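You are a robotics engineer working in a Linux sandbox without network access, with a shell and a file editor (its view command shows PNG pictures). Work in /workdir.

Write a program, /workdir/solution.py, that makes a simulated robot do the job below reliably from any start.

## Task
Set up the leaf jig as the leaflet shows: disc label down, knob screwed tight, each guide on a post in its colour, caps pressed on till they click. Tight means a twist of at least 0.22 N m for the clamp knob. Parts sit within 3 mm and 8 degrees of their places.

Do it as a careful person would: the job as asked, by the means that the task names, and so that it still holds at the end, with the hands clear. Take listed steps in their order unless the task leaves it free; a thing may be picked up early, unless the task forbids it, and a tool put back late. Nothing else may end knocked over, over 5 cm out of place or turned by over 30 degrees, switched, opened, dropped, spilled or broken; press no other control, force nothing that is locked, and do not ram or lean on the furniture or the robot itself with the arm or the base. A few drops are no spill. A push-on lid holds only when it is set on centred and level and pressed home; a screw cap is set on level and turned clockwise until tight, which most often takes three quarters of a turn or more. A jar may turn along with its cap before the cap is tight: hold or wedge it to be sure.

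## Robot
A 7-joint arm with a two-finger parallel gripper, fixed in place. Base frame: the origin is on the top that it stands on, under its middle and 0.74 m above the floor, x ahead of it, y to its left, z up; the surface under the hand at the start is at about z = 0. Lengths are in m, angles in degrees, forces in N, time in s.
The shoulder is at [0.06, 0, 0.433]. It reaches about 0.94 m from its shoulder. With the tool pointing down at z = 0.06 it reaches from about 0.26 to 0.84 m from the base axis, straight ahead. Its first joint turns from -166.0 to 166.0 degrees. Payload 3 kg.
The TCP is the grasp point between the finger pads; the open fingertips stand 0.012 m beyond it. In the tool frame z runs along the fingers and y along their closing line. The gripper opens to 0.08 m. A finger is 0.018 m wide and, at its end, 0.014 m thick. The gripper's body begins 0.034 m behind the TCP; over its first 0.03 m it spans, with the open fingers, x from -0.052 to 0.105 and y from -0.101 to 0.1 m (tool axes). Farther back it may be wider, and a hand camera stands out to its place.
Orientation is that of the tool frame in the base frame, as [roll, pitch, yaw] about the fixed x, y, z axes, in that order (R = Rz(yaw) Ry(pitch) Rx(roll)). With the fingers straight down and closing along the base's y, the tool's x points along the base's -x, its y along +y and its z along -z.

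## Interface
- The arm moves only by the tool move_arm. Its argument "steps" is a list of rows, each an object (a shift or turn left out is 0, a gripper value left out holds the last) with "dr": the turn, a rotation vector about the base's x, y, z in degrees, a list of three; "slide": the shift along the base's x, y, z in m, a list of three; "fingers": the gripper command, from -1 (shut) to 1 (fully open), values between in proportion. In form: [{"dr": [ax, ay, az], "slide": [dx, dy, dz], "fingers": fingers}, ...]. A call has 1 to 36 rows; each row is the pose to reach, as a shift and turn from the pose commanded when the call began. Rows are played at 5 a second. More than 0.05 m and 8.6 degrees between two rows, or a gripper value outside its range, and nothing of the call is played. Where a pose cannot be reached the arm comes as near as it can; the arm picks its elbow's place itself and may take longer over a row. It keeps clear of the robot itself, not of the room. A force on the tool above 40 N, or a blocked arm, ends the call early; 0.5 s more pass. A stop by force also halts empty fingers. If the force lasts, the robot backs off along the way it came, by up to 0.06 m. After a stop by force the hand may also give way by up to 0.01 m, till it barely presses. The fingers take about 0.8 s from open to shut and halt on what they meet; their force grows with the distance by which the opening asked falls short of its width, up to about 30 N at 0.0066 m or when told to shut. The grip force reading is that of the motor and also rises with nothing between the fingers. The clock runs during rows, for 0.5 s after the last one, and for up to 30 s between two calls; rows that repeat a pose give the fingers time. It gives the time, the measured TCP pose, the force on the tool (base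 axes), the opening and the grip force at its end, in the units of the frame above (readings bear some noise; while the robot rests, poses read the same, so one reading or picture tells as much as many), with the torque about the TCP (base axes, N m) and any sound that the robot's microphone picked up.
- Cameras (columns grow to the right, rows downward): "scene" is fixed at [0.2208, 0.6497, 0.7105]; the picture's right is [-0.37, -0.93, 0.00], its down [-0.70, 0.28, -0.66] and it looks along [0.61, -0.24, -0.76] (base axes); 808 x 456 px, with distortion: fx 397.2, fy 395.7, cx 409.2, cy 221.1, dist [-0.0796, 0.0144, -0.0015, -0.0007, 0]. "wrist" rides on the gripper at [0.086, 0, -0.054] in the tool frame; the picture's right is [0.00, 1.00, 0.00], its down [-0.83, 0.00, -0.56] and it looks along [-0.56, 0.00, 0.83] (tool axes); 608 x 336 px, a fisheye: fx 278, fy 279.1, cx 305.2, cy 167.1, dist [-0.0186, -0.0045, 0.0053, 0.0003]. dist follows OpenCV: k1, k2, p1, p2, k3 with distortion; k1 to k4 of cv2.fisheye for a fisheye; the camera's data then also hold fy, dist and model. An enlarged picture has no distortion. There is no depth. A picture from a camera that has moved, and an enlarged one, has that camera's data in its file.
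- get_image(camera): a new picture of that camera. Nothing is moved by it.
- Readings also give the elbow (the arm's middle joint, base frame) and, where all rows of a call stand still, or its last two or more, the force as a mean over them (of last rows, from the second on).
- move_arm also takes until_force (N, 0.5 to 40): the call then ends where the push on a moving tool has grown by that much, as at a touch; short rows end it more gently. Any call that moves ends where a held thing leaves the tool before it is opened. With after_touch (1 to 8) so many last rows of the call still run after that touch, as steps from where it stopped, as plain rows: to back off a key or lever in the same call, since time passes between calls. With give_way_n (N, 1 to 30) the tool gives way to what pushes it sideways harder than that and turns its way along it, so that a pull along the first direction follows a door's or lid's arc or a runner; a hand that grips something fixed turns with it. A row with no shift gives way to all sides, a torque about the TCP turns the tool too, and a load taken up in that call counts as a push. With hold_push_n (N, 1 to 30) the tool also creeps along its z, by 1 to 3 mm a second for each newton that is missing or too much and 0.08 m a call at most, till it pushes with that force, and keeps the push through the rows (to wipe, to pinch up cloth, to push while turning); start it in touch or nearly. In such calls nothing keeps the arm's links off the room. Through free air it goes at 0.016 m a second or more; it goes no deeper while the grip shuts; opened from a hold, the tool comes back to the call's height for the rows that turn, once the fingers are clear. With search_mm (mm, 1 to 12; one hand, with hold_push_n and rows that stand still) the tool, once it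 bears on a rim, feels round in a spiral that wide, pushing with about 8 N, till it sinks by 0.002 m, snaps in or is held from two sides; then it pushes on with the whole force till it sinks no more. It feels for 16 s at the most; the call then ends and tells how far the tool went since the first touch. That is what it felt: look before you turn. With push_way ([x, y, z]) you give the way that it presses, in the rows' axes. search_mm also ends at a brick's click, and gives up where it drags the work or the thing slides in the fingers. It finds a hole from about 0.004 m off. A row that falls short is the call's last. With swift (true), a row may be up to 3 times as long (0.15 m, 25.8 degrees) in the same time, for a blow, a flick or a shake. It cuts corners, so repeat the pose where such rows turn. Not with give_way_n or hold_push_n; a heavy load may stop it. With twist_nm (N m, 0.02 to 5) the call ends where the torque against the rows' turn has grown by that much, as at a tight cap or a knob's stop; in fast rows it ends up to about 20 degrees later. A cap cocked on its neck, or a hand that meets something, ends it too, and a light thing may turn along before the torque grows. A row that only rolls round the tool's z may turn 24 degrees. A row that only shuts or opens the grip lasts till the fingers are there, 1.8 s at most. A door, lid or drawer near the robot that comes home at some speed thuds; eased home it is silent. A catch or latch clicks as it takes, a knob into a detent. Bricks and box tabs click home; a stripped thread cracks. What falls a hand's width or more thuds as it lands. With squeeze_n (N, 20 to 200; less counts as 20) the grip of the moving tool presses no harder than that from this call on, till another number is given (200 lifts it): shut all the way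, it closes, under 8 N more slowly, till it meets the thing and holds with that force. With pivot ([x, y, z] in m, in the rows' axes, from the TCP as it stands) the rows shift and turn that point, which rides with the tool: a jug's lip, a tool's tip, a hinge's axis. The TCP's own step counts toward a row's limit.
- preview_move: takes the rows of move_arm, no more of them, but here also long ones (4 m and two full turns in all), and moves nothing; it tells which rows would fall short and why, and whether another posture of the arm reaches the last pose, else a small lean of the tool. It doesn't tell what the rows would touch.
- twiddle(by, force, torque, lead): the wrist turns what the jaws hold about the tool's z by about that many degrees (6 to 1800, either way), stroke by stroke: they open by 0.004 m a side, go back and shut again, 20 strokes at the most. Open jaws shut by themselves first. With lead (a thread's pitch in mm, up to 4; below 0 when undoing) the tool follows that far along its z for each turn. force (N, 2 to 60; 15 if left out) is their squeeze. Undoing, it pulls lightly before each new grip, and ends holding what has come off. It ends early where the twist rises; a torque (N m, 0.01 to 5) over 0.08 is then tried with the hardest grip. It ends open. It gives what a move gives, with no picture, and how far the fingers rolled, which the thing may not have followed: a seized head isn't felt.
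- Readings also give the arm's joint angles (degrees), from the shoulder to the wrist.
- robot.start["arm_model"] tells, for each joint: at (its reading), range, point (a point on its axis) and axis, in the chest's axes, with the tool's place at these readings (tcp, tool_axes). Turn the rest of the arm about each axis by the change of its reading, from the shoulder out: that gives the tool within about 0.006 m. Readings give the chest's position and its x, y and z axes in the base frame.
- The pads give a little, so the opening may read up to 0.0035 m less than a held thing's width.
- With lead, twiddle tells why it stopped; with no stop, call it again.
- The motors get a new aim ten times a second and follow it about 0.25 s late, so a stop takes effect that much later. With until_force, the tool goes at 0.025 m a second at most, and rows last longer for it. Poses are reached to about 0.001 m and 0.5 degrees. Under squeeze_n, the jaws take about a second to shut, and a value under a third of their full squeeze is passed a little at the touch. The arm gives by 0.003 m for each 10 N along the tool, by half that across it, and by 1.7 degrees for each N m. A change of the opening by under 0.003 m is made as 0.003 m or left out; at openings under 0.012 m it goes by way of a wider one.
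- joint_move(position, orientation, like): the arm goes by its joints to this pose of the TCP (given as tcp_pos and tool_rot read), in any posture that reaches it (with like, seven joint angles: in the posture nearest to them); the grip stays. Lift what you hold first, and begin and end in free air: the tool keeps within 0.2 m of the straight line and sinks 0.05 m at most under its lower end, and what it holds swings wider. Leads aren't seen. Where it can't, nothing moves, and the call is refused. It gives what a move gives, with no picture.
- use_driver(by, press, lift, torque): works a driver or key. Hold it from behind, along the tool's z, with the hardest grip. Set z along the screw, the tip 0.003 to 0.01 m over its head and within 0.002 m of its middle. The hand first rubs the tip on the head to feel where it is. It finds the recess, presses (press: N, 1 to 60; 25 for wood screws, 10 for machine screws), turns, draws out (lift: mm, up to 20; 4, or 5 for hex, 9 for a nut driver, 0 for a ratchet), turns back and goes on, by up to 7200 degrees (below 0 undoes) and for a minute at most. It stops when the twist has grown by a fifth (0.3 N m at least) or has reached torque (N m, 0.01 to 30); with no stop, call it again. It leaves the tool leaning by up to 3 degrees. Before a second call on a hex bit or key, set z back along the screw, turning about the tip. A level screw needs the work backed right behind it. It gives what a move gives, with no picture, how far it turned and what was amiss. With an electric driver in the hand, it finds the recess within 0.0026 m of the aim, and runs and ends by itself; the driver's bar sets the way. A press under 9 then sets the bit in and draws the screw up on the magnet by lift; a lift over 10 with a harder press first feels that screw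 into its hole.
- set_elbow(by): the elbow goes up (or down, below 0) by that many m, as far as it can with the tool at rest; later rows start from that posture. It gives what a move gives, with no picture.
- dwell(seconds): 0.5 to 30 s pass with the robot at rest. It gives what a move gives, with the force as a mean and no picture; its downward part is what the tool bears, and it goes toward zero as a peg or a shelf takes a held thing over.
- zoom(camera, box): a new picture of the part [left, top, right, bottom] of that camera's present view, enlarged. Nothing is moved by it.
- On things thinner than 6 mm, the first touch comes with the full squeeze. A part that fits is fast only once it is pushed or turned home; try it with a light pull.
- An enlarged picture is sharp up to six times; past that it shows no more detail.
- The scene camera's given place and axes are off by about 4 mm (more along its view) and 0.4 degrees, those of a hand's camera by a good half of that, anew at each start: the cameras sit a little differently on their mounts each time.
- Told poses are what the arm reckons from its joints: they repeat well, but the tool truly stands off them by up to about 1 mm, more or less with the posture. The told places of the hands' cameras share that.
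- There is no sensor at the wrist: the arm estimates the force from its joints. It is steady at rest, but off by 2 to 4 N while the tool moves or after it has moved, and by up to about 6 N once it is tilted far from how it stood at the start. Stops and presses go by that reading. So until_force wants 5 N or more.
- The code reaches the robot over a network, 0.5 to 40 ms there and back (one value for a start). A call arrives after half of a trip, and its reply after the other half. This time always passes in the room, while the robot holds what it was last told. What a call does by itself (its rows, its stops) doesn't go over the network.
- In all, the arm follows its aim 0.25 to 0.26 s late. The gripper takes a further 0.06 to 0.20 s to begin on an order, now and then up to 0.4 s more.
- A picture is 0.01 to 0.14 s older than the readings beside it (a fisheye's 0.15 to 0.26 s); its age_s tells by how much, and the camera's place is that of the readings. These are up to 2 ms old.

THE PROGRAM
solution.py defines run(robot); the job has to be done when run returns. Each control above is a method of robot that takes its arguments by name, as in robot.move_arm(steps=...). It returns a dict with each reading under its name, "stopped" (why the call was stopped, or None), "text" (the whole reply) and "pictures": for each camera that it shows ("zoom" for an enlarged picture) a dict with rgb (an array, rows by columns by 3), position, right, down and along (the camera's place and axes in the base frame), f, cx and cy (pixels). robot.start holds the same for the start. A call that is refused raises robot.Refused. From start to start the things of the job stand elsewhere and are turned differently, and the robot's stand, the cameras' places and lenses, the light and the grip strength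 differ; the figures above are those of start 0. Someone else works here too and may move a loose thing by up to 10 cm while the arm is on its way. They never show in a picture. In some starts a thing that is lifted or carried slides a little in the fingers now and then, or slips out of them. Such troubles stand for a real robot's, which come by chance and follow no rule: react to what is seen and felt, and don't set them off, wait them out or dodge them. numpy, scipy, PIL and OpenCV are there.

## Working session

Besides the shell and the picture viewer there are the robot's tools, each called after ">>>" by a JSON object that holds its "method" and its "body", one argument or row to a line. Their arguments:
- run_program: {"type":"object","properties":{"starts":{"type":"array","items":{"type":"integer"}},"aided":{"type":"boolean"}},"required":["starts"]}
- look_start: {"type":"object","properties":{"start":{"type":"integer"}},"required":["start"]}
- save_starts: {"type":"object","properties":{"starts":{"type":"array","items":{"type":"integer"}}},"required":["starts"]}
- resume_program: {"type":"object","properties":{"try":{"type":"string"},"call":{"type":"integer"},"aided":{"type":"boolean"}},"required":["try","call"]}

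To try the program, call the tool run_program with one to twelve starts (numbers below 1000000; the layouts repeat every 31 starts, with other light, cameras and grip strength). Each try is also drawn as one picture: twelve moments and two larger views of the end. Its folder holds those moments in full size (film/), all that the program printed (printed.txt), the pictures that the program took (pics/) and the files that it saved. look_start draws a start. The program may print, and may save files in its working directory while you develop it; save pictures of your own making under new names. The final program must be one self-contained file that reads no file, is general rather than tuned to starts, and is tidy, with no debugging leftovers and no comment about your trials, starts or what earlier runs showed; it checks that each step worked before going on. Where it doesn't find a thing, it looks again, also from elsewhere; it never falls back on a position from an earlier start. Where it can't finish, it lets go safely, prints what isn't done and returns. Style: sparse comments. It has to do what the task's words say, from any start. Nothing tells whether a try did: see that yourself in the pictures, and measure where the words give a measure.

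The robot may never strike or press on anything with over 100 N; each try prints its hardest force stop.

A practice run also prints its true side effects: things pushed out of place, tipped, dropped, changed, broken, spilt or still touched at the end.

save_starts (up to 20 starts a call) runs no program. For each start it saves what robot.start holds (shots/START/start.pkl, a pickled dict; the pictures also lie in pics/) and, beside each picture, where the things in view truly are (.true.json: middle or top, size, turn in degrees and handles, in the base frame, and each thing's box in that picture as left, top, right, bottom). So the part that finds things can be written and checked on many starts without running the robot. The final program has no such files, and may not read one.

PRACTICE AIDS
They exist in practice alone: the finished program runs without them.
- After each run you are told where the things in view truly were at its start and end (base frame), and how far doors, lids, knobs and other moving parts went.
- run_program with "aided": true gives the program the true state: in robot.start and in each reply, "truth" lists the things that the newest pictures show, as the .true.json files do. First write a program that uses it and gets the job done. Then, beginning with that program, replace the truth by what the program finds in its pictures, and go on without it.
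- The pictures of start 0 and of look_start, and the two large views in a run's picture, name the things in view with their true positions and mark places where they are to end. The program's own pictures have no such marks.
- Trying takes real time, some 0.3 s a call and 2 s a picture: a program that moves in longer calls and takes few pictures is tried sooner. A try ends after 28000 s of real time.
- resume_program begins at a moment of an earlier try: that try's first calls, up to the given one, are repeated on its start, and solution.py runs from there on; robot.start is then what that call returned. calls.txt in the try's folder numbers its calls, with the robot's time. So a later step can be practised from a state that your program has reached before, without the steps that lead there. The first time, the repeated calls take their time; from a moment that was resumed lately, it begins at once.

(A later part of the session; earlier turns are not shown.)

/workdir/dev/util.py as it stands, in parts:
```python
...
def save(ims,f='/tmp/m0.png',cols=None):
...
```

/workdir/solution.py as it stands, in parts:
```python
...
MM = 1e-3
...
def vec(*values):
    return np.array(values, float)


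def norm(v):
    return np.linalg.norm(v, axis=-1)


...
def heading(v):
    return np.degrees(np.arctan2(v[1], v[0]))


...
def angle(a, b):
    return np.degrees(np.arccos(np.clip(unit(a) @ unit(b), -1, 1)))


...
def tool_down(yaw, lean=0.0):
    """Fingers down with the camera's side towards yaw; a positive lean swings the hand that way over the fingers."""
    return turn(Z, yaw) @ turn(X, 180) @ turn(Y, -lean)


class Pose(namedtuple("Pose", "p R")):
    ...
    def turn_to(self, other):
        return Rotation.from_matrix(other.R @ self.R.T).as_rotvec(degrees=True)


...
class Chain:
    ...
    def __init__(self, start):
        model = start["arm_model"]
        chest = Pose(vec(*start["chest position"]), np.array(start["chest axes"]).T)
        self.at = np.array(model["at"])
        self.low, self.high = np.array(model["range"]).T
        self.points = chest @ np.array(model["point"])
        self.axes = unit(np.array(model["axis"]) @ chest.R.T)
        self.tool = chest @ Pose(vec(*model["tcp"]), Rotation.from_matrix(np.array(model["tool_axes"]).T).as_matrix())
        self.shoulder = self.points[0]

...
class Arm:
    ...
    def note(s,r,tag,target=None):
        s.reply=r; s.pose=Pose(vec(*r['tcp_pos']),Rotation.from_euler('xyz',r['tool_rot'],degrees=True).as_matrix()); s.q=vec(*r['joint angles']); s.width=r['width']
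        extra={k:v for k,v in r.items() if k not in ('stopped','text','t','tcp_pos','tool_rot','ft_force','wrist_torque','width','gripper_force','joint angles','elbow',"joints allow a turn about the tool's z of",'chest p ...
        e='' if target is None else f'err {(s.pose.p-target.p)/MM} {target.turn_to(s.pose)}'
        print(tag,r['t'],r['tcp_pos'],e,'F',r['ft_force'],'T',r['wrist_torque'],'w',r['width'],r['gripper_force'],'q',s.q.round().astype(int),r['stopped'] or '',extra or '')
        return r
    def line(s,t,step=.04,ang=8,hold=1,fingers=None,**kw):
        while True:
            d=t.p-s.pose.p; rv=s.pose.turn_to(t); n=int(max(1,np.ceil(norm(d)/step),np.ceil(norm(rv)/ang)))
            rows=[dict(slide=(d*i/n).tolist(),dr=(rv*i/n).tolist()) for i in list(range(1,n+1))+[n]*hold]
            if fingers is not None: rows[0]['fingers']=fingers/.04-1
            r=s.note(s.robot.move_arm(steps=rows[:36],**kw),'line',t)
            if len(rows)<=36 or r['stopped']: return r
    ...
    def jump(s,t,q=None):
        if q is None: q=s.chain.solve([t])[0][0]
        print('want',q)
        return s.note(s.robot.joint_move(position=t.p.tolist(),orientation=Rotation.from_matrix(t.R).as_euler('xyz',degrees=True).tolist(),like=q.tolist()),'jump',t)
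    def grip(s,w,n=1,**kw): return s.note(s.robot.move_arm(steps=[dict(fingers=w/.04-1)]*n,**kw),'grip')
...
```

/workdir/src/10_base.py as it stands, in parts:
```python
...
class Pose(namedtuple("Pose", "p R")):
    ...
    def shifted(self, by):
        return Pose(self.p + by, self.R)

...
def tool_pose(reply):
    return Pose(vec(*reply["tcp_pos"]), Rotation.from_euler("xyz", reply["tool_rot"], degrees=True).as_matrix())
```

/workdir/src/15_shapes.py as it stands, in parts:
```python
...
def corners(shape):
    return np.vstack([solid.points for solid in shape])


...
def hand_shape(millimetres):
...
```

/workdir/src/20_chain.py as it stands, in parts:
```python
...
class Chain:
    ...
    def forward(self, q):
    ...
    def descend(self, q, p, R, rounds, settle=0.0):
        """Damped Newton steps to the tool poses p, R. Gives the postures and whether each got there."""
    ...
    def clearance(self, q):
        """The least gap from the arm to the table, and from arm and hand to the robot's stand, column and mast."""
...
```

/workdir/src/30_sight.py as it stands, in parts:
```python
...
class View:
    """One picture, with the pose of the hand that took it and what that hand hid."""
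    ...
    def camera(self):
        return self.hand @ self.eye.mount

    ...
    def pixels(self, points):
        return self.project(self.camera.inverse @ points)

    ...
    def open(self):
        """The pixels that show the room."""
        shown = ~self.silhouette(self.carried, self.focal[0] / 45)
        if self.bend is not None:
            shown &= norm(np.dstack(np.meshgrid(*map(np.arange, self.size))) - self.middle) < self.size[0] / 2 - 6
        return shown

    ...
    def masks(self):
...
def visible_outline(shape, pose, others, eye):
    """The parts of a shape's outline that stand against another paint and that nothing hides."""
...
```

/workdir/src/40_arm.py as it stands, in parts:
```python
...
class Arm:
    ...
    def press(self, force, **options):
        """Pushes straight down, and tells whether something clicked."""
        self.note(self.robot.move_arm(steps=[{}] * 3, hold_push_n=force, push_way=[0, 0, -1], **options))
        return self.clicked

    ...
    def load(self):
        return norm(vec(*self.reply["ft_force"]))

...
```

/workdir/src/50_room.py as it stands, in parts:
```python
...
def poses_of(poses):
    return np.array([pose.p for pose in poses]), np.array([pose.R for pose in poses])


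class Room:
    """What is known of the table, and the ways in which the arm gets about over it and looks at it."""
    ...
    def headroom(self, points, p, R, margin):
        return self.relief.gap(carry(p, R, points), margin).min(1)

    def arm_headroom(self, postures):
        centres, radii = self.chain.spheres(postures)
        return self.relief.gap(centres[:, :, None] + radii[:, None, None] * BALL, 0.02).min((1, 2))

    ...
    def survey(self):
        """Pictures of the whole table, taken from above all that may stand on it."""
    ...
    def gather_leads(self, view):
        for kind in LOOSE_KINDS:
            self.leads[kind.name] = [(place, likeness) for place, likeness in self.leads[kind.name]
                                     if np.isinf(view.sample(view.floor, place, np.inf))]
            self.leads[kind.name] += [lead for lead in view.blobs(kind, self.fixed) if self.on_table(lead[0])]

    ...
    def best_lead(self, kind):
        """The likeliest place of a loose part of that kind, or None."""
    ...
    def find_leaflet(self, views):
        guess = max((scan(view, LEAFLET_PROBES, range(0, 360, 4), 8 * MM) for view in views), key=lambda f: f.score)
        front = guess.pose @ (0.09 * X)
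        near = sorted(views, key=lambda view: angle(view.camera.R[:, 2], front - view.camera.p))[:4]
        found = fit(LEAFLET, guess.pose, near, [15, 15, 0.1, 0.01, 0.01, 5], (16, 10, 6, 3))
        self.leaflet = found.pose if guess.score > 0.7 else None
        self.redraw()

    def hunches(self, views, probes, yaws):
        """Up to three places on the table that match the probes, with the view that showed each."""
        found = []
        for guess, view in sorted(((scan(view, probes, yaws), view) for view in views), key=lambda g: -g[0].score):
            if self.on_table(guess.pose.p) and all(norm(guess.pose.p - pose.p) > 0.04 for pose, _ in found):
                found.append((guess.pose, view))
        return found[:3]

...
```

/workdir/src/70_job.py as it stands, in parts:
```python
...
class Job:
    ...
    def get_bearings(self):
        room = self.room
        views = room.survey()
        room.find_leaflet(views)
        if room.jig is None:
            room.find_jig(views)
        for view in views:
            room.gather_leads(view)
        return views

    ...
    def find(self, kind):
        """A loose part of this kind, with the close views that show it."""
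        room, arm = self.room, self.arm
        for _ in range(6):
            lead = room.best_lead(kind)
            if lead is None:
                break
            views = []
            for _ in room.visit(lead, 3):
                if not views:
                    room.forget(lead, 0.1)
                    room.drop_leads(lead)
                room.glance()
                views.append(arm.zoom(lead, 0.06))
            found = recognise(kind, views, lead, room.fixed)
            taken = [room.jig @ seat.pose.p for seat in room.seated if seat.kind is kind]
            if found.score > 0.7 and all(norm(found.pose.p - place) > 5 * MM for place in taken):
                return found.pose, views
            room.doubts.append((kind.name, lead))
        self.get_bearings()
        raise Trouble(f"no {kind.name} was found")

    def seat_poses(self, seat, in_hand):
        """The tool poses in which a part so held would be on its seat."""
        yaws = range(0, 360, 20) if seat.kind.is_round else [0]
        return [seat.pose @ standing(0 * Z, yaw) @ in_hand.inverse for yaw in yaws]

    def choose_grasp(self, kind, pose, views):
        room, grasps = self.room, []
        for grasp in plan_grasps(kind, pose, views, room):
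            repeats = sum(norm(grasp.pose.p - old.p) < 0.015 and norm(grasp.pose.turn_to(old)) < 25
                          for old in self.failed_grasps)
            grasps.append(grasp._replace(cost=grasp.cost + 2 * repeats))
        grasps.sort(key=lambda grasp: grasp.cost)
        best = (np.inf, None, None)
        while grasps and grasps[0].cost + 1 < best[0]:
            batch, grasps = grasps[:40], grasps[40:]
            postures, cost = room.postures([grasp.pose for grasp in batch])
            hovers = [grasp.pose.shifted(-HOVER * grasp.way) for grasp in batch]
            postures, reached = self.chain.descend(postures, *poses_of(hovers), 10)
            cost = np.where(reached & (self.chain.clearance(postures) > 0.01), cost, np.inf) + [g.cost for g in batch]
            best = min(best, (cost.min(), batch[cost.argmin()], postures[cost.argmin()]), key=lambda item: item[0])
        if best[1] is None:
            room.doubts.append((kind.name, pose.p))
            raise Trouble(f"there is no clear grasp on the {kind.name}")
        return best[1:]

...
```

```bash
            view = room.glance()
            patch = spot + grid(range(-30, 31, 3), range(-30, 31, 3), [0])
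            shown = view.sample(view.open, patch) > 0
            if (view.sample(view.masks["green"], patch[shown]) == 0).sum() > 20:
                room.forget(spot, 0.04)
                room.redraw()
                continue
            arm.go(poses[best].shifted(0.02 * Z))
            arm.feel(poses[best].shifted(-0.5 * MM * Z))
            self.let_go()
            arm.rise(0.07)
            room.forget(spot, 0.04)
            room.glance()
            room.leads[kind.name].append((spot + 0.01 * Z, 3))
            return
        raise Trouble(f"there is no room to set the {kind.name} down")

    # ------------------------------------------------------------ seating parts

    def hover_over(self, seats):
        """Brings the held part just above the best of these seats; gives the seat and the tool's pose at it."""
        arm, room = self.arm, self.room
        kind = arm.held.kind
        options = [(seat, seat.pose @ standing(0 * Z, yaw)) for seat in seats
                   for yaw in (range(0, 360, 20) if kind.is_round else [0])]
        if kind.is_round:
            up = arm.held.pose.R[:, 2]
            level = unit(np.cross(Y, up))
            arm.held = arm.held._replace(pose=Pose(arm.held.pose.p, np.column_stack([level, np.cross(up, level), up])))
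        poses = [room.jig @ place @ arm.held.pose.inverse for _, place in options]
        postures, cost = room.postures(poses)
        p, R = poses_of(poses)
        cost += sum(room.headroom(HAND_POINTS, p, R, margin) < 5 * MM for margin in (0.005, 0.01, 0.02, 0.03))
        cost += 0.5 * angle(R[:, :, 0], p - room.jig.p) / 180 * (kind is not KNOB)
        if np.isinf(cost.min()):
            raise Trouble(f"the {kind.name}'s seat is out of reach")
        (seat, place), posture = options[cost.argmin()], postures[cost.argmin()]
        above = place.shifted((kind.entry + 0.025) * Z)
        room.travel(room.jig @ above @ arm.held.pose.inverse, posture)
        for _ in range(3):
            view = arm.zoom(arm.pose @ (0.04 * Z), 0.1)
            moved = self.check_hold(view) + room.follow_jig([view])
            if not fits_seat(arm.held.pose):
                raise Trouble(f"the {kind.name} has turned in the fingers")
            if moved < 4 * MM:
                return seat, room.jig @ place @ arm.held.pose.inverse
            arm.go(room.jig @ above @ arm.held.pose.inverse)
        raise Trouble("the jig or the part keeps moving")

    def lower(self, seats):
        """Lowers the held part on to a seat by touch, and pushes or screws it home."""
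        arm, kind = self.arm, self.arm.held.kind
        seat, home = self.hover_over(seats)
        arm.go(home.shifted((kind.entry + 4 * MM) * Z), 0.01)
        arm.feel(home.shifted(-1.5 * MM * Z))
        short, clicked = (8 * MM if kind is KNOB else 1.5 * MM), arm.clicked
        if kind is CAP:
            clicked = clicked or arm.press(25, search_mm=3) or arm.press(30)
        elif arm.pose.p[2] > home.p[2] + short:
            arm.press(8, search_mm=3)
        if not clicked and arm.pose.p[2] > home.p[2] + (5.5 * MM if kind is CAP else short):
            raise Trouble(f"the {kind.name} didn't go on")
        self.let_go()
        return seat, clicked

    def tighten(self):
        """Screws the knob down until the twist rises."""
        arm, room = self.arm, self.room
        for _ in range(6):
            grip = Pose(vec(*room.jig.p[:2], arm.pose.p[2]), tool_down(heading(arm.pose.R[:, 0])))
            arm.fingers(0.046)
            arm.go(grip, 0.005)
            arm.note(self.robot.twiddle(by=720, lead=1, torque=0.3))
            if "torque asked for" in arm.reply["text"]:
                return arm.fingers(0.046)
        raise Trouble("the knob doesn't get tight")

    def confirm(self, seat):
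        """Looks whether a part sits on its seat, and books it."""
        arm, room = self.arm, self.room
        middle = room.jig @ (0.04 * Z)
        views = [arm.zoom(middle, 0.115) for _ in room.visit(middle, 2) if room.glance()]
        room.follow_jig(views)
        place = room.jig @ seat.pose
        found = fit(seat.kind.shape, place, views, [2, 2, 3, 2, 2, 4], (4, 2.5, 1.5, 1), room.fixed)
        if found.score < 0.5 or norm(found.pose.p - place.p) > 2 * MM or not alike(seat.kind, found.pose.R, place.R, 6):
            raise Trouble(f"not seen in place: {seat.name}")
        room.seated.append(seat)
        room.drop_leads(place.p)
        room.redraw()

    def mount_part(self, seats):
        arm, seats = self.arm, self.open_seats(seats)
        if not arm.held:
            return self.pick(seats[0].kind)
        if not fits_seat(arm.held.pose):
            return self.set_down()
        seat, _ = self.lower([seat for seat in seats if seat.kind is arm.held.kind])
        if seat is KNOB_SEAT:
            self.tighten()
        arm.rise(0.05)
        self.confirm(seat)

    # ------------------------------------------------------------ the disc

    def pick_disc(self):
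        arm, room = self.arm, self.room
        holds = [Pose(57 * MM * Z, turn(Z, yaw) @ turn(X, 90)) for yaw in (0, 180)]
        holds = [Pose(hold.p, turn(Z, yaw) @ turn(X, 180) @ IN_RACK.R) for hold, yaw in zip(holds, (90, -90))]
        poses = [room.rack @ IN_RACK @ hold.inverse for hold in holds]
        postures, cost = room.postures(poses)
        cost += [self.disc_approach(hold)[0] for hold in holds]
        if np.isinf(cost.min()):
            raise Trouble("the disc is out of reach")
        hold, front = holds[cost.argmin()], room.rack.R[:, 0]
        arm.fingers(0.03)
        room.travel(poses[cost.argmin()].shifted(HOVER * Z + 0.07 * front), postures[cost.argmin()])
        found = room.fit_rack(room.rack, [arm.zoom(room.rack @ IN_RACK.p, 0.09)])
        if found.score < 0.4 or norm(found.pose.p - room.rack.p) > 5 * MM:
            room.rack = None
            raise Trouble("the disc is no longer where it was")
        self.close_on(DISC, Grasp(room.rack @ IN_RACK @ hold.inverse, -Z, 1.2 * MM, 0.03, hold, 0))
        arm.rise(0.04, 0.008)
        near = room.carved.distance(room.rack.p) < 0.07
        room.carved.set(np.where(near, np.minimum(room.carved.height, 0.046), room.carved.height))
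        room.rack = None
        room.redraw()

    def disc_approach(self, hold):
        """The best pose to hang the disc over the spindle from, with the fingers 30 degrees below level."""
        room, poses = self.room, []
        up = np.sign(hold.R[1, 2])
        for yaw in heading(room.jig.R[:, 0]) + np.add.outer(np.arange(45, 360, 90), np.arange(-20, 21, 10)).ravel():
            R = turn(Z, yaw) @ turn(Y, 120) @ turn(Z, 90 * -up)
            poses.append(Pose(room.jig.p + 1.5 * MM * towards(yaw) + 47 * MM * Z - R @ hold.p, R))
        postures, cost = room.postures(poses)
        p, R = poses_of(poses)
        for margin, price in ((0.005, 20), (0.015, 2), (0.03, 1)):
            cost += price * (room.headroom(HAND_POINTS, p, R, margin) < 3 * MM)
        cost += np.tile([0.6, 0.2, 0, 0.2, 0.6], 4)
        return cost.min(), poses[cost.argmin()], postures[cost.argmin()]

    def place_disc(self):
        arm, room = self.arm, self.room
        cost, home, posture = self.disc_approach(arm.held.pose)
        if cost > 20:
            raise Trouble("there is no room to bring the disc to the jig")
        room.travel(home.shifted(0.06 * Z), posture)
        before = room.jig
        room.follow_jig([arm.wide()])
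        home = home.shifted(room.jig.p - before.p)
        arm.go(home.shifted(0.025 * Z))
        arm.feel(home)
        for width in (0.03, 0.055, 0.08):
            arm.fingers(*np.linspace(arm.width + 4 * MM, width, 5))
        arm.held = None
        arm.go(arm.aim.shifted(-0.03 * unit(flat(home.R[:, 2]))), 0.005)
        arm.rise(0.08)
        self.confirm(DISC_SEAT)

    def mount_disc(self):
        if self.arm.held:
            return self.place_disc()
        if self.room.rack is None:
            self.room.find_disc(self.get_bearings())
        self.pick_disc()

    def work(self):
        self.persist(self.mount_disc, lambda: not self.open_seats([DISC_SEAT]), 8)
        for seats in ([KNOB_SEAT], GUIDE_SEATS, CAP_SEATS):
            self.persist(lambda: self.mount_part(seats), lambda: not self.open_seats(seats), 12 + 8 * len(seats))


def run(robot):
    job = Job(robot)
    try:
        job.work()
    except Trouble as trouble:
        print(f"Stopped: {trouble}")
    left = job.open_seats([DISC_SEAT, KNOB_SEAT, *GUIDE_SEATS, *CAP_SEATS])
    print("Not done: " + "; ".join(seat.name for seat in left) if left else "The leaf jig is set up.")
E
grep -n "would fall\|preview" -r /workdir/runs/*/printed.txt /workdir/dev/e*.py | head -5; grep -n "rose to" -r /workdir/runs/*/printed.txt | cut -c1-900 | head -2;  grep -n "^search" -A2 /workdir/runs/009_start18/printed.txt | cut -c1-420 | tail -12
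```

```text
/workdir/runs/005_start14/printed.txt:11:{'stopped': None, 'text': 'would fall short: row 2 (row 2: the arm is stretched; short by 0.572 m and 0.0 degrees; no clear posture reaches the last pose from here)', 'would fall short': 'row 2 (row 2: the arm is stretched; short by 0.572 m and 0.0 degrees; no clear posture reaches the last pose from here)', 'pictures': {}}
/workdir/dev/e1.py:28:    print(robot.preview_move(steps=[dict(slide=[.1,0,0]),dict(slide=[.9,0,0])]))
/workdir/runs/008_start18/printed.txt:28:twiddle 223.8 [0.2643, 0.4202, 0.0704]  F [0.7, 1.9, 0.4] T [-0.32, 0.04, 0.04] w 0.0533 0.0 q [ 57  35   4 137 -18   9   2] the twist at the wrist rose to the torque asked for {'mean force': [0.29, 1.9, 0.44], 'fingers rolled': 682.0, 'strokes': 7}
/workdir/runs/008_start18/printed.txt:44:stopped: the twist at the wrist rose to the torque asked for
--
108:search 308.0 [0.2106, 0.4736, 0.066] err [ 0.15 -0.95  1.65] [0.28 0.   0.1 ] F [0.2, -0.2, 0.7] T [0.01, -0.1, 0.29] w 0.0173 22.5 q [ 64  38   5 132 -16  11 -51] stopped in row 3: it sank and bears again, or is held from two sides; the commanded pose is now the measured one {'mean force': [-0.61, -3.59, 10.69], 'the tool went since the first touch': [-0.0001, -0.0007, -0.0066], 'heard': 'snap', 'stops so far': 
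109-t: 308.0
110-tcp_pos: [0.2106, 0.4736, 0.066]
--
140:search 329.8 [0.3195, 0.4744, 0.066] err [-1.05 -1.15  1.65] [ 0.21 -0.07 -0.1 ] F [0.8, 0.8, 1.8] T [-0.11, 0.17, 0.21] w 0.0173 22.2 q [ 68  41  -5 123  12  16   8] stopped in row 3: it sank and bears again, or is held from two sides; the commanded pose is now the measured one {'mean force': [1.0, -0.38, 9.07], 'the tool went since the first touch': [-0.0019, -0.0012, -0.0081], 'heard': 'snap', 'stops so far': 
141-t: 329.8
142-tcp_pos: [0.3195, 0.4744, 0.066]
--
172:search 351.5 [0.3148, 0.3682, 0.0712] err [-2.75  1.75  6.85] [ 0.    0.14 -0.2 ] F [0.9, -0.1, 0.7] T [-0.12, 0.1, 0.09] w 0.0 16.5 q [ 49  33   3 141 -17   6 -67] stopped in row 3: the force on the tool passed its limit at 40 N (the readings are from after the stop); the commanded pose is now the measured one {'mean force': [0.95, -1.3, 9.35], 'the tool went since the first touch': [-0.003, 0.0019, 0.0], 'stops
173-t: 351.5
174-tcp_pos: [0.3148, 0.3682, 0.0712]
```

```bash
cd /workdir; python3 - <<'E'
s=open('src/70_job.py').read()
a=s.index("        holds = [Pose(57 * MM"); b=s.index("        poses = [room.rack @ IN_RACK @ hold.inverse")
s=s[:a]+"        holds = [Pose(IN_RACK.p + 57 * MM * Z, tool_down(yaw)).inverse @ IN_RACK for yaw in (90, -90)]\n"+s[b:]
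a=s.index("    def seat_poses("); b=s.index("    def choose_grasp(")
s=s[:a]+s[b:]
open('src/70_job.py','w').write(s)
E
cat > dev/trace.py <<'E'


# ======== DEV TRACE
import time as _time, pickle as _pickle, traceback as _tb, functools as _ft
np.set_printoptions(suppress=True, precision=1, linewidth=200)
_log = []; _rec = []; _S = dict(n=0, truth=None, depth=0, fits=[])
def _say(*a): _log.append(f"{_S['n']:4d} " + ' ' * _S['depth'] + ' '.join(str(x) for x in a))
def _f(x):
    if isinstance(x, Fit): return f'Fit({_f(x.pose)} s={x.score:.2f})'
    if isinstance(x, Pose): return f'<{x.p / MM} tilt {angle(x.R[:, 2], Z):.1f}@{heading(x.R[:, 2]):.0f} x@{heading(x.R[:, 0]):.1f}>'
    if isinstance(x, (Kind, Seat)): return x.name
    if isinstance(x, Grasp): return f'Grasp({_f(x.pose)} open {x.opening / MM:.0f} inhand {_f(x.in_hand)} cost {x.cost:.2f})'
    if isinstance(x, View): return 'V'
    if isinstance(x, np.ndarray): return str(x / MM) if x.shape == (3,) else str(x.round()) if x.size < 9 else 'arr'
    if isinstance(x, (list, tuple)): return '[' + ','.join(_f(y) for y in x) + ']' if len(x) < 5 and not (x and isinstance(x[0], Solid)) else f'[{len(x)}]'
    if isinstance(x, float): return f'{x:.4f}'
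    return str(x) if isinstance(x, (int, str, bool, type(None))) else type(x).__name__
def _wrap(owner, name, quiet=False):
    fn = owner[name] if isinstance(owner, dict) else getattr(owner, name)
    @_ft.wraps(fn)
    def w(*a, **k):
        if not quiet: _say('>', name, *[_f(x) for x in a[1:]])
        _S['depth'] += 1; t = _time.process_time()
        try: r = fn(*a, **k)
        except Exception as e:
            _S['depth'] -= 1; _say('!', name, repr(e)[:300]); raise
        _S['depth'] -= 1
        if r is not None: _say('=', name, _f(r), f'{_time.process_time() - t:.1f}s')
        if name == 'recognise' and r.pose is not None and _S['truth']:
            c = r.pose @ ((corners(a[0].shape).max(0) + corners(a[0].shape).min(0)) / 2)
            t = min(_S['truth'], key=lambda t: norm(vec(*t['centre']) - c)); _say('  truth', t['name'], (c - t['centre']) / MM, t.get('tilt'))
        if name == 'find_jig': _say('  jig', _f(a[0].jig), 'mount', a[0].arm.eye.mount.p / MM)
        if name == 'find_leaflet': _say('  leaflet', _f(a[0].leaflet))
        if name == 'check_hold': _say('  held', _f(a[0].arm.held.pose))
        return r
    if isinstance(owner, dict): owner[name] = w
    else: setattr(owner, name, w)
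for _n, _v in list(vars(Job).items()):
    if callable(_v) and not _n.startswith('_') and _n not in ('open_seats', 'persist', 'work', 'mount_part', 'mount_disc'): _wrap(Job, _n)
for _n in ('find_jig', 'find_leaflet', 'find_disc', 'survey'): _wrap(Room, _n)
for _n in ('follow_jig', 'best_lead', 'hunches', 'fit_rack'): _wrap(Room, _n, True)
for _n in ('recognise', 'plan_grasps'): _wrap(globals(), _n, True)
_fit0 = fit
def fit(shape, pose, views, *a, **k):
    r = _fit0(shape, pose, views, *a, **k)
    if _tb.extract_stack(limit=2)[0].name not in ('recognise', '<listcomp>'):
        _say('  fit', _f(r), 'moved', (r.pose.p - pose.p) / MM, pose.turn_to(r.pose)); _S['fits'].append((_S['n'], shape, r.pose, views)) if 'REPLAY' in globals() else 0
    return r
class _Robot:
    def __init__(s, robot): s.r = robot; s.start = robot.start; s.Refused = robot.Refused
    def __getattr__(s, name):
        def call(**k):
            _S['n'] += 1
            try: r = getattr(s.r, name)(**k)
            except s.r.Refused as e:
                _rec.append((name, k, str(e))); _say('REFUSED', name, e); raise
            _rec.append((name, k, {a: ({c: {x: y for x, y in p.items() if x != 'rgb'} for c, p in b.items()} if a == 'pictures' else b) for a, b in r.items()}))
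            if r.get('truth'): _S['truth'] = r['truth']
            if name in ('move_arm', 'joint_move', 'twiddle'):
                ex = {a: b for a, b in r.items() if a in ('heard', 'fingers rolled', 'the tool went since the first touch') or 'reach' in a}
                o = {a: b for a, b in k.items() if a not in ('steps', 'position', 'orientation', 'like', 'push_way')}
                _say('.', name, o or '', vec(*r['tcp_pos']) / MM, 'F', vec(*r['ft_force']), 'w', r['width'], r['gripper_force'], 'q', np.round(r['joint angles']).astype(int) if name == 'joint_move' else '', (r['stopped'] or '')[:110], ex or '')
            if name == 'preview_move' and r.get('would fall short'): _say('preview', r['text'])
            return r
        return call
_run0 = run
def run(robot):
    t = _time.time(); c = _time.process_time()
    _rec.append({a: ({c: {x: y for x, y in p.items() if x != 'rgb'} for c, p in b.items()} if a == 'pictures' else b) for a, b in robot.start.items()})
    try: _run0(_Robot(robot))
    except Exception:
        _say(_tb.format_exc()); print(_tb.format_exc()[-900:])
        if 'REPLAY' in globals(): raise
    finally:
        print(f"calls {_S['n']} wall {_time.time() - t:.0f} cpu {_time.process_time() - c:.0f}")
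        if 'REPLAY' not in globals():
            open('trace.txt', 'w').write('\n'.join(_log) + '\n'); _pickle.dump(_rec, open('replies.pkl', 'wb'))
E
cat > dev/mk.sh <<'E'
#!/bin/bash
cd /workdir
if [ "$1" = final ]; then cat src/*.py > solution.py; else cat src/*.py dev/trace.py "$@" > solution.py; fi
python3 -c "import ast;ast.parse(open('/workdir/solution.py').read())"; wc -l solution.py
E
chmod +x dev/mk.sh; dev/mk.sh; cd dev; cat > t3.py <<'E'
import pickle,glob,time
exec(''.join(open(f).read() for f in sorted(glob.glob('/workdir/src/*.py'))))
np.set_printoptions(suppress=True,precision=3,linewidth=170)
import json
for s in (0,1):
    st=pickle.load(open(f'/workdir/shots/{s}/start.pkl','rb'))
    class R: start=st
    job=Job(R); room=job.room; eye=job.arm.eye; V=[]
    for x in pickle.load(open(f'/workdir/runs/010_start{s}/survey.pkl','rb'))[::3]:
        p=dict(x['pic']); p['rgb']=cv2.imdecode(p['rgb'],1); h=tool_pose(x); V.append(View(p,eye,h,[(hand_shape(80),h)]))
    it=iter(V+V); job.arm.wide=lambda: next(it); job.arm.go=lambda *a,**k: None; room.travel=lambda *a: None
    t=time.time(); W=room.survey(); print(time.time()-t); room.find_leaflet(V); print(time.time()-t, room.leaflet and (room.leaflet.p,heading(room.leaflet.R[:,0])))
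    room.jig=fit(JIG,room.hunches(V,JIG_PROBES,range(0,180,6))[0][0],V[2:4],[10,10,.1,.01,.01,10],(10,6,4,2)).pose; print(room.jig.p,time.time()-t)
    for v in V: room.gather_leads(v)
    print(time.time()-t)
    for k in LOOSE_KINDS:
        for i in range(6):
            p=room.best_lead(k)
            if p is None: break
            print(k.name,p,sum(l for q,l in room.leads[k.name] if norm(q-p)<.02)); room.leads[k.name]=[l for l in room.leads[k.name] if norm(l[0]-p)>.025]
    for t in json.load(open(f'/workdir/shots/{s}/pics/000_scene.true.json'))['things']: print('   ',t['name'],t['centre'],t.get('yaw'))
E
python3 t3.py
```

```text
1604 solution.py
2.272864580154419
2.865004539489746 (array([ 0.689, -0.054,  0.   ]), np.float64(127.31674347109505))
[ 0.523  0.145 -0.   ] 3.3837671279907227
4.382598161697388
knob [ 0.438 -0.07   0.017] 2.569955655444768
red guide [0.428 0.035 0.017] 2.567376044581495
red guide [0.743 0.399 0.017] 0.7885782878994763
blue guide [ 0.331 -0.039  0.017] 3.9114248568781638
blue guide [0.593 0.278 0.017] 1.941740649545458
cap [0.646 0.215 0.017] 1.9106370855452663
cap [ 0.404 -0.134  0.017] 1.6383464196817163
cap [ 0.544 -0.031  0.017] 1.049277868069058
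cap [0.777 0.352 0.017] 0.8328866575116939
cap [0.275 0.035 0.017] 0.5477165009220624
cap [ 0.206 -0.12   0.017] 0.43630009355542687
    leaf jig base [0.52, 0.145, 0.029] -135.0
    recordable disc [0.722, 0.246, 0.071] 45.0
    red arc guide [0.747, 0.402, 0.014] -46.0
    blue arc guide [0.59, 0.273, 0.019] -99.0
    red arc guide [0.422, 0.031, 0.019] -132.0
    blue arc guide [0.325, -0.032, 0.019] 144.0
    black post cap [0.779, 0.353, 0.007] -5.0
    black post cap [0.64, 0.216, 0.019] -135.0
    black post cap [0.541, -0.033, 0.009] -137.0
    black post cap [0.402, -0.133, 0.009] -138.0
    clamp knob [0.438, -0.069, 0.029] 9.0
    leaf jig leaflet [0.688, -0.052, 0.133] -143.0
    jig knob board [0.375, -0.014, 0.006] -135.0
    orange club t-shirt [0.214, -0.265, 0.039] None
    shirt basket [0.212, -0.269, 0.033] -135.0
2.6024959087371826
3.391303062438965 (array([0.52 , 0.433, 0.   ]), np.float64(175.3361755652114))
[ 0.267  0.415 -0.   ] 4.305294990539551
5.349345684051514
knob [0.332 0.161 0.017] 2.6691587531935586
red guide [0.257 0.273 0.017] 2.4993392580339937
red guide [0.179 0.69  0.017] 0.76241405581511
blue guide [0.177 0.58  0.017] 1.9872301873020901
blue guide [0.241 0.158 0.017] 3.887694539870612
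cap [0.378 0.217 0.017] 1.6007337222731763
cap [0.33  0.547 0.017] 1.2657840484526939
cap [0.385 0.246 0.017] 1.016037927911373
cap [0.331 0.16  0.017] 0.1326859220021047
    leaf jig base [0.265, 0.42, 0.029] -90.0
    recordable disc [0.336, 0.635, 0.071] 90.0
    red arc guide [0.182, 0.692, 0.019] -33.0
    blue arc guide [0.179, 0.578, 0.017] -56.0
    red arc guide [0.249, 0.271, 0.019] -153.0
    blue arc guide [0.232, 0.157, 0.019] -180.0
    black post cap [0.342, 0.751, 0.007] 162.0
    black post cap [0.328, 0.548, 0.019] 150.0
    black post cap [0.383, 0.245, 0.009] -88.0
    black post cap [0.376, 0.217, 0.007] 146.0
    clamp knob [0.335, 0.167, 0.029] -99.0
    leaf jig leaflet [0.518, 0.439, 0.133] -94.0
    jig knob board [0.275, 0.205, 0.006] -90.0
```

>>> {"method": "run_program", "body": {
  "starts": [18],
  "aided": true
}}

```text
start 18: the program ran to its end; ended at 343 s after 306 calls; force stops 0; side effects: none; picture: runs/011_start18/film.png
truly, at the start (base frame, m): leaf jig base middle [0.265, 0.42, 0.029], turned -90.0 degrees; recordable disc middle [0.337, 0.635, 0.071], turned 90.0 degrees; red arc guide middle [0.194, 0.713, 0.019], turned -24.0 degrees; blue arc guide middle [0.251, 0.583, 0.019], turned -11.0 degrees; red arc guide middle [0.193, 0.284, 0.019], turned -106.0 degrees; blue arc guide middle [0.232, 0.157, 0.019], turned -180.0 degrees; black post cap middle [0.3, 0.715, 0.019], turned -90.0 degrees; black post cap middle [0.299, 0.655, 0.019], turned 91.0 degrees; black post cap middle [0.289, 0.091, 0.007], turned 7.0 degrees; black post cap middle [0.358, 0.087, 0.007], turned 85.0 degrees; clamp knob middle [0.321, 0.17, 0.029], turned 0.0 degrees; leaf jig leaflet middle [0.487, 0.37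, 0.133], turned -93.0 degrees; jig knob board middle [0.275, 0.205, 0.006], turned -90.0 degrees; jig disc board middle [0.275, 0.635, 0.016], turned -90.0 degrees
truly, at the end (base frame, m): leaf jig base middle [0.265, 0.42, 0.029], turned -90.0 degrees; recordable disc middle [0.337, 0.635, 0.071], turned 90.0 degrees; red arc guide middle [0.194, 0.713, 0.019], turned -24.0 degrees; blue arc guide middle [0.251, 0.583, 0.019], turned -11.0 degrees; red arc guide middle [0.193, 0.284, 0.019], turned -106.0 degrees; blue arc guide middle [0.232, 0.157, 0.019], turned -180.0 degrees; black post cap middle [0.3, 0.715, 0.019], turned -90.0 degrees; black post cap middle [0.299, 0.655, 0.019], turned 91.0 degrees; black post cap middle [0.289, 0.091, 0.007], turned 7.0 degrees; black post cap middle [0.358, 0.087, 0.007], turned 85.0 degrees; clamp knob middle [0.321, 0.17, 0.029], turned 0.0 degrees; orange club t-shirt middle [0.339, -0.086, 0.039], its own corners (two of the hem, then the upper outer ends) [[0.242, -0.102, 0.006], [0.331, -0.119, 0.006], [0.412, -0.15, 0.005], [0.303, -0.005, 0.005]], the middle of its top edge [0.438, -0.049, 0.015], 21% lying open; shirt basket middle [0.34, -0.09, 0.033], turned -90.0 degrees
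Trying again: there is no clear way
Trying again: there is no clear way
Trying again: there is no clear way
Trying again: there is no clear way
Trying again: there is no clear way
Trying again: there is no clear way
Trying again: there is no clear way
Trying again: there is no clear way
Stopped: too many tries failed
Not done: disc label down on the hub; knob screwed tight; red guide on red post 1; blue guide on blue post 1; red guide on red post 2; blue guide on blue post 2; cap on red post 1; cap on blue post 1; cap on red post 2; cap on blue post 2
calls 306 wall 267 cpu 38
```

```bash
cd /workdir; grep -v "joint_move\|\. move_arm" runs/011_start18/trace.txt | head -40 | cut -c1-220; grep -n "no clear way" -B6 runs/011_start18/trace.txt | head -14 | cut -c1-200
cat > dev/replay.py <<'E'
"""replay.py RUN [stop_call] : feeds recorded replies to the current sources; use from other scripts via play()"""
import pickle,glob,sys,os
REPLAY=True
exec(''.join(open(f).read() for f in sorted(glob.glob('/workdir/src/*.py')))+open('/workdir/dev/trace.py').read())
from util import save
class Stop(BaseException): pass
class Fake:
    class Refused(Exception): pass
    def __init__(s,run,stop):
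        s.run=run; s.rec=pickle.load(open(run+'/replies.pkl','rb')); s.n=0; s.stop=stop; s.start=s.fill(s.rec[0],0)
        s.files=sorted((int(os.path.basename(f).split('_')[0]),f) for f in glob.glob(run+'/pics/*.png') if not os.path.basename(f).startswith('000'))
    def fill(s,r,n):
        for c,p in r.get('pictures',{}).items():
            f=f'{s.run}/pics/000_{c}.png' if n==0 else s.files.pop(0)[1]
            p['rgb']=cv2.imread(f)[:,:,::-1].copy()
        return r
    def __getattr__(s,name):
        def call(**k):
            s.n+=1
            if s.n>s.stop or s.n>=len(s.rec): raise Stop('end')
            nm,kk,r=s.rec[s.n]
            if nm!=name: raise Stop(f'diverged at {s.n}: {name} vs {nm}')
            if isinstance(r,str): raise s.Refused(r)
            return s.fill(r,s.n)
        return call
JOBS=[]
_init=Job.__init__
def _i(self,robot): _init(self,robot); JOBS.append(self)
Job.__init__=_i
def play(run,stop=10**9):
    run=glob.glob(f'/workdir/runs/{run}*')[0]
    try: globals()['run'](Fake(run,stop))
    except Stop as e:
        import sys; print(e); tb=sys.exc_info()[2]; fr={}
        while tb: fr[tb.tb_frame.f_code.co_name]=tb.tb_frame.f_locals; tb=tb.tb_next
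        return JOBS[-1],fr
    return JOBS[-1],{}
def heights(r,k=2,top=TALL):
    im=cv2.applyColorMap((np.sqrt(np.minimum(1,r.height/top))*255).astype(np.uint8),cv2.COLORMAP_JET)[::-1,::-1,::-1]
    return cv2.resize(im,None,fx=k,fy=k,interpolation=cv2.INTER_NEAREST)
COL=dict(green=(0,160,0),wood=(200,160,90),white=(255,255,255),red=(255,0,0),bluish=(0,200,255),blue=(0,0,255),brass=(255,255,0),black=(255,0,255))
def lab(v):
    im=np.full(v.rgb.shape,70,np.uint8)
    for k,c in COL.items(): im[v.masks[k]]=c
    im[~v.open]=v.rgb[~v.open]
    return im
def draw(v,scene,k=1):
    im=cv2.resize(np.clip(v.rgb*1.3,0,255).astype(np.uint8),None,fx=k,fy=k,interpolation=cv2.INTER_CUBIC)
    for shape,pose in scene:
        if pose is None: continue
        pts=visible_outline(shape,pose,[s for s in v.carried if s[0] is not shape],v.camera.p)[0]
        for u in ((v.pixels(pose@pts)+.5)*k-.5).round().astype(int): cv2.circle(im,tuple(int(a) for a in u),1,(255,255,0),-1)
    return im
def show_fits(a,b,cols=4,w=400):
    ims=[]
    for n,shape,pose,views in _S['fits']:
        if a<=n<=b:
            for v in views:
                im=draw(v,[(shape,pose)]); im=cv2.resize(im,(w,w*im.shape[0]//im.shape[1]),interpolation=cv2.INTER_AREA); cv2.putText(im,str(n),(3,14),0,.5,(255,255,0)); ims.append(im)
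    save(ims[:cols*3],cols=min(cols,len(ims)))
def tail(n=20,pat=''): print('\n'.join(l[:230] for l in [l for l in _log if pat in l][-n:]))
E
```

```text
   0 > get_bearings
   0  > survey
  39  = survey [12] 2.7s
  39  > find_leaflet [12]
  39     fit Fit(<[487.4 372.3   0. ] tilt 0.0@-29 x@177.3> s=0.53) moved [-4.1  3.2  0. ] [ 0.   0.  -2.7]
  39    leaflet <[487.4 372.3   0. ] tilt 0.0@-29 x@177.3>
  39  > find_jig [12]
  39   = hunches [[<[268.  419.6   0. ] tilt 0.0@0 x@132.0>,V],[<[501.4 313.6   0. ] tilt 0.0@0 x@114.0>,V],[<[494.2 231.7   0. ] tilt 0.0@0 x@150.0>,V]] 0.9s
  39  ! find_jig Trouble('there is no clear way')
  39 ! get_bearings Trouble('there is no clear way')
  39 > back_off
  40 > get_bearings
  40  > survey
  78  = survey [12] 2.7s
  78  > find_leaflet [12]
  78     fit Fit(<[487.6 372.9   0. ] tilt 0.0@-55 x@177.3> s=0.61) moved [1.1 7.  0. ] [ 0.   0.  -2.7]
  78    leaflet <[487.6 372.9   0. ] tilt 0.0@-55 x@177.3>
  78  > find_jig [12]
  78   = hunches [[<[256.8 421.4   0. ] tilt 0.0@0 x@132.0>,V],[<[516.4 199.9   0. ] tilt 0.0@0 x@174.0>,V],[<[-24.   47.1   0. ] tilt 0.0@0 x@72.0>,V]] 0.9s
  78  ! find_jig Trouble('there is no clear way')
  78 ! get_bearings Trouble('there is no clear way')
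  78 > back_off
  79 > get_bearings
  79  > survey
 117  = survey [12] 2.7s
 117  > find_leaflet [12]
 117     fit Fit(<[488.9 372.3   0. ] tilt 0.0@-7 x@177.4> s=0.47) moved [1.8 3.  0. ] [ 0.   0.  -2.6]
 117    leaflet <[488.9 372.3   0. ] tilt 0.0@-7 x@177.4>
 117  > find_jig [12]
 117   = hunches [[<[256.5 421.7   0. ] tilt 0.0@0 x@132.0>,V],[<[505.9 211.    0. ] tilt 0.0@0 x@168.0>,V],[<[497.8 320.6   0. ] tilt 0.0@0 x@132.0>,V]] 0.9s
 117  ! find_jig Trouble('there is no clear way')
 117 ! get_bearings Trouble('there is no clear way')
 117 > back_off
 118 > get_bearings
 118  > survey
 155  = survey [11] 2.5s
 155  > find_leaflet [11]
 155     fit Fit(<[487.7 372.6   0. ] tilt 0.0@-8 x@177.3> s=0.44) moved [2.6 6.2 0. ] [ 0.   0.  -2.7]
 155    leaflet <[487.7 372.6   0. ] tilt 0.0@-8 x@177.3>
 155  > find_jig [11]
18-  39  = survey [12] 2.7s
19-  39  > find_leaflet [12]
20-  39     fit Fit(<[487.4 372.3   0. ] tilt 0.0@-29 x@177.3> s=0.53) moved [-4.1  3.2  0. ] [ 0.   0.  -2.7]
21-  39    leaflet <[487.4 372.3   0. ] tilt 0.0@-29 x@177.3>
22-  39  > find_jig [12]
23-  39   = hunches [[<[268.  419.6   0. ] tilt 0.0@0 x@132.0>,V],[<[501.4 313.6   0. ] tilt 0.0@0 x@114.0>,V],[<[494.2 231.7   0. ] tilt 0.0@0 x@150.0>,V]] 0.9s
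24:  39  ! find_jig Trouble('there is no clear way')
25:  39 ! get_bearings Trouble('there is no clear way')
--
43-  78  = survey [12] 2.7s
44-  78  > find_leaflet [12]
45-  78     fit Fit(<[487.6 372.9   0. ] tilt 0.0@-55 x@177.3> s=0.61) moved [1.1 7.  0. ] [ 0.   0.  -2.7]
46-  78    leaflet <[487.6 372.9   0. ] tilt 0.0@-55 x@177.3>
47-  78  > find_jig [12]
```

```bash
cd /workdir/dev; grep "joint_move" ../runs/011_start18/trace.txt | head -14 | cut -c1-200; cat > q.py <<'E'
exec(open('replay.py').read())
job,fr=play('011',38+1)
room=job.room; print(job.arm.pose.p, job.arm.joints)
save([heights(room.carved),heights(room.relief)])
E
python3 q.py
```

```text
   2   . joint_move  [489.7  67.  338.6] F [1.5 0.6 0.9] w 0.0799 0.1 q [  9 -11   2 145  -7  48  -8]  
   3   . joint_move  [ 432.2 -215.9  339.6] F [0.5 0.  1.5] w 0.0799 0.0 q [-27 -10   0 145 -15  51 -62]  
   6   . joint_move  [488.8 -30.1 340.6] F [-0.9 -0.2  0.1] w 0.0799 0.0 q [ -1 -11   1 145 -15  51 -62]  
   9   . joint_move  [458.2 161.  340.3] F [-0.8  0.8  0.9] w 0.0799 0.0 q [ 24 -11   1 145 -14  51 -62]  
  12   . joint_move  [347.3 319.4 340.3] F [1.4 0.8 0.8] w 0.0799 0.0 q [ 50 -11   2 145 -14  51 -62]  
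  15   . joint_move  [178.1 413.3 339.4] F [1.2 0.1 1.8] w 0.0799 0.1 q [ 76 -10   2 145 -14  51 -62]  
  18   . joint_move  [-15.  423.4 339.8] F [0.8 1.5 0. ] w 0.0799 0.1 q [100 -10   3 145 -14  51 -62]  
  21   . joint_move  [-14.  420.  337.3] F [-0.5  0.6  0.3] w 0.0799 0.1 q [ 97 -11   3 145   1  50   0]  
  22   . joint_move  [-15.2 423.5 340. ] F [-0.3 -0.4  2.5] w 0.0799 0.1 q [ 92 -11   4 145  16  51  62]  
  25   . joint_move  [178.7 413.  340.3] F [0.6 0.6 1.1] w 0.0799 0.0 q [ 69 -11   2 145  15  51  61]  
  28   . joint_move  [347.8 319.3 340.3] F [ 0.2  1.2 -0.8] w 0.0799 0.1 q [ 44 -11   0 144  15  51  62]  
  31   . joint_move  [458.4 160.3 340.3] F [ 0.7  0.9 -0.6] w 0.0799 0.0 q [ 19 -11  -1 145  14  51  62]  
  34   . joint_move  [488.4 -30.5 340.2] F [-0.1  1.5  0.8] w 0.0799 0.1 q [ -7 -11  -1 145  15  51  62]  
  37   . joint_move  [ 431.7 -215.3  340. ] F [ 1.5  0.9 -1.6] w 0.0799 0.0 q [-32 -11  -1 145  15  50  62]  
Trying again: there is no clear way
calls 40 wall 5 cpu 5
end
[ 0.4 -0.2  0.3] [-32.4 -10.6  -1.2 144.7  14.5  50.8  61.8]
```

View /tmp/m0.png

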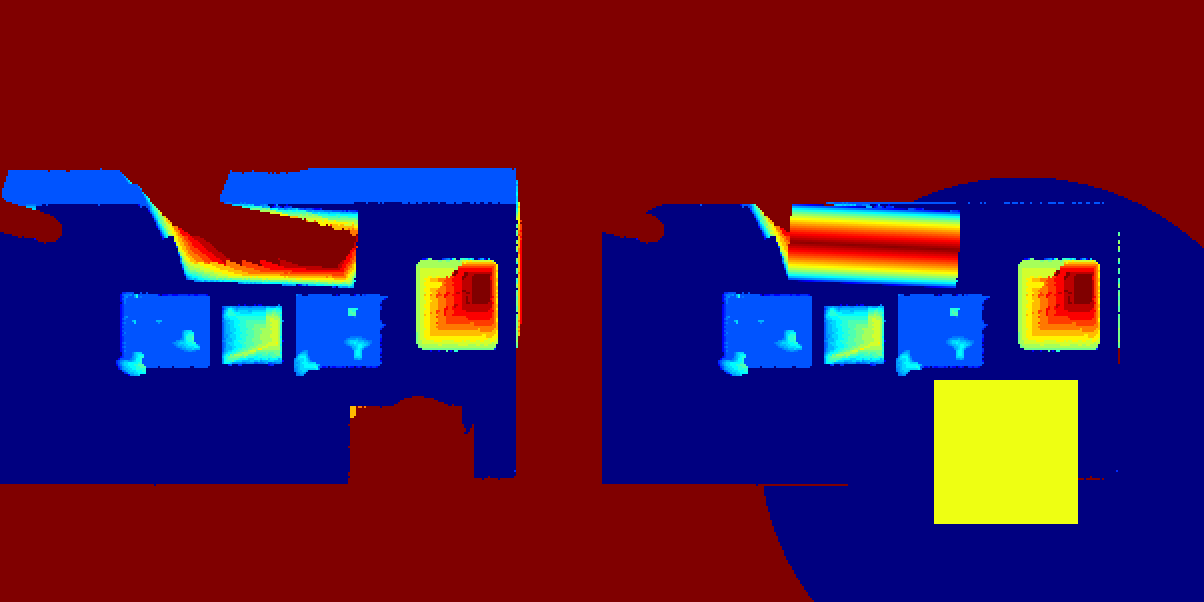

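```bash
cd /workdir/dev; cat > q.py <<'E'
exec(open('replay.py').read())
np.set_printoptions(precision=3)
t0=Room.travel
def tr(self,goal,posture):
    try: return t0(self,goal,posture)
    except Trouble:
        arm=self.arm; print(goal.p,posture)
        for level in self.LEVELS:
            ends = [end.shifted(max(0, level - end.p[2]) * Z) for end in (arm.aim, goal)]
            postures, reached = self.chain.descend(np.array([arm.joints, posture]), *poses_of(ends), 12)
            path = np.linspace(*postures, 49); p, R = self.chain.forward(path)[:2]
            print(level,reached,self.headroom(arm.outline, p, R, 0.02).min(), self.arm_headroom(path).min(),self.chain.clearance(path).min(), np.hypot(p[:,0],p[:,1]).max(), p[:,0].max())
        raise
Room.travel=tr
job,fr=play('011',38+1)
E
python3 q.py
```

```text
[0.306 0.432 0.181] [ 52.074  29.68    2.194 115.681  19.625  64.791  21.928]
0.1 [ True  True] -0.7007185879458504 -0.6246121977528809 0.15904026821226366 0.5361653802550053 0.5226351560584138
0.13 [ True  True] -0.7007185879458504 -0.6246121977528809 0.15904026821226366 0.5361653802550053 0.5226351560584138
0.17 [ True  True] -0.7007185879458504 -0.6246121977528809 0.15904026821226366 0.5361653802550053 0.5226351560584138
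0.22 [ True  True] -0.6756707746743302 -0.5971624809009735 0.15904026821226366 0.5336022055696737 0.5197541656420972
0.28 [ True  True] -0.6428899648993374 -0.5550062052476556 0.15904026821226366 0.5314648460391387 0.517138627930192
0.34 [ True  True] -0.5879168552584515 -0.5116711205408802 0.15904026821226366 0.5310585818278688 0.5166922395695518
0.42 [ True  True] -0.5064840879888675 -0.43039799535392775 0.12082319835429259 0.5305969241117948 0.515845466660614
Trying again: there is no clear way
calls 40 wall 5 cpu 5
end
```

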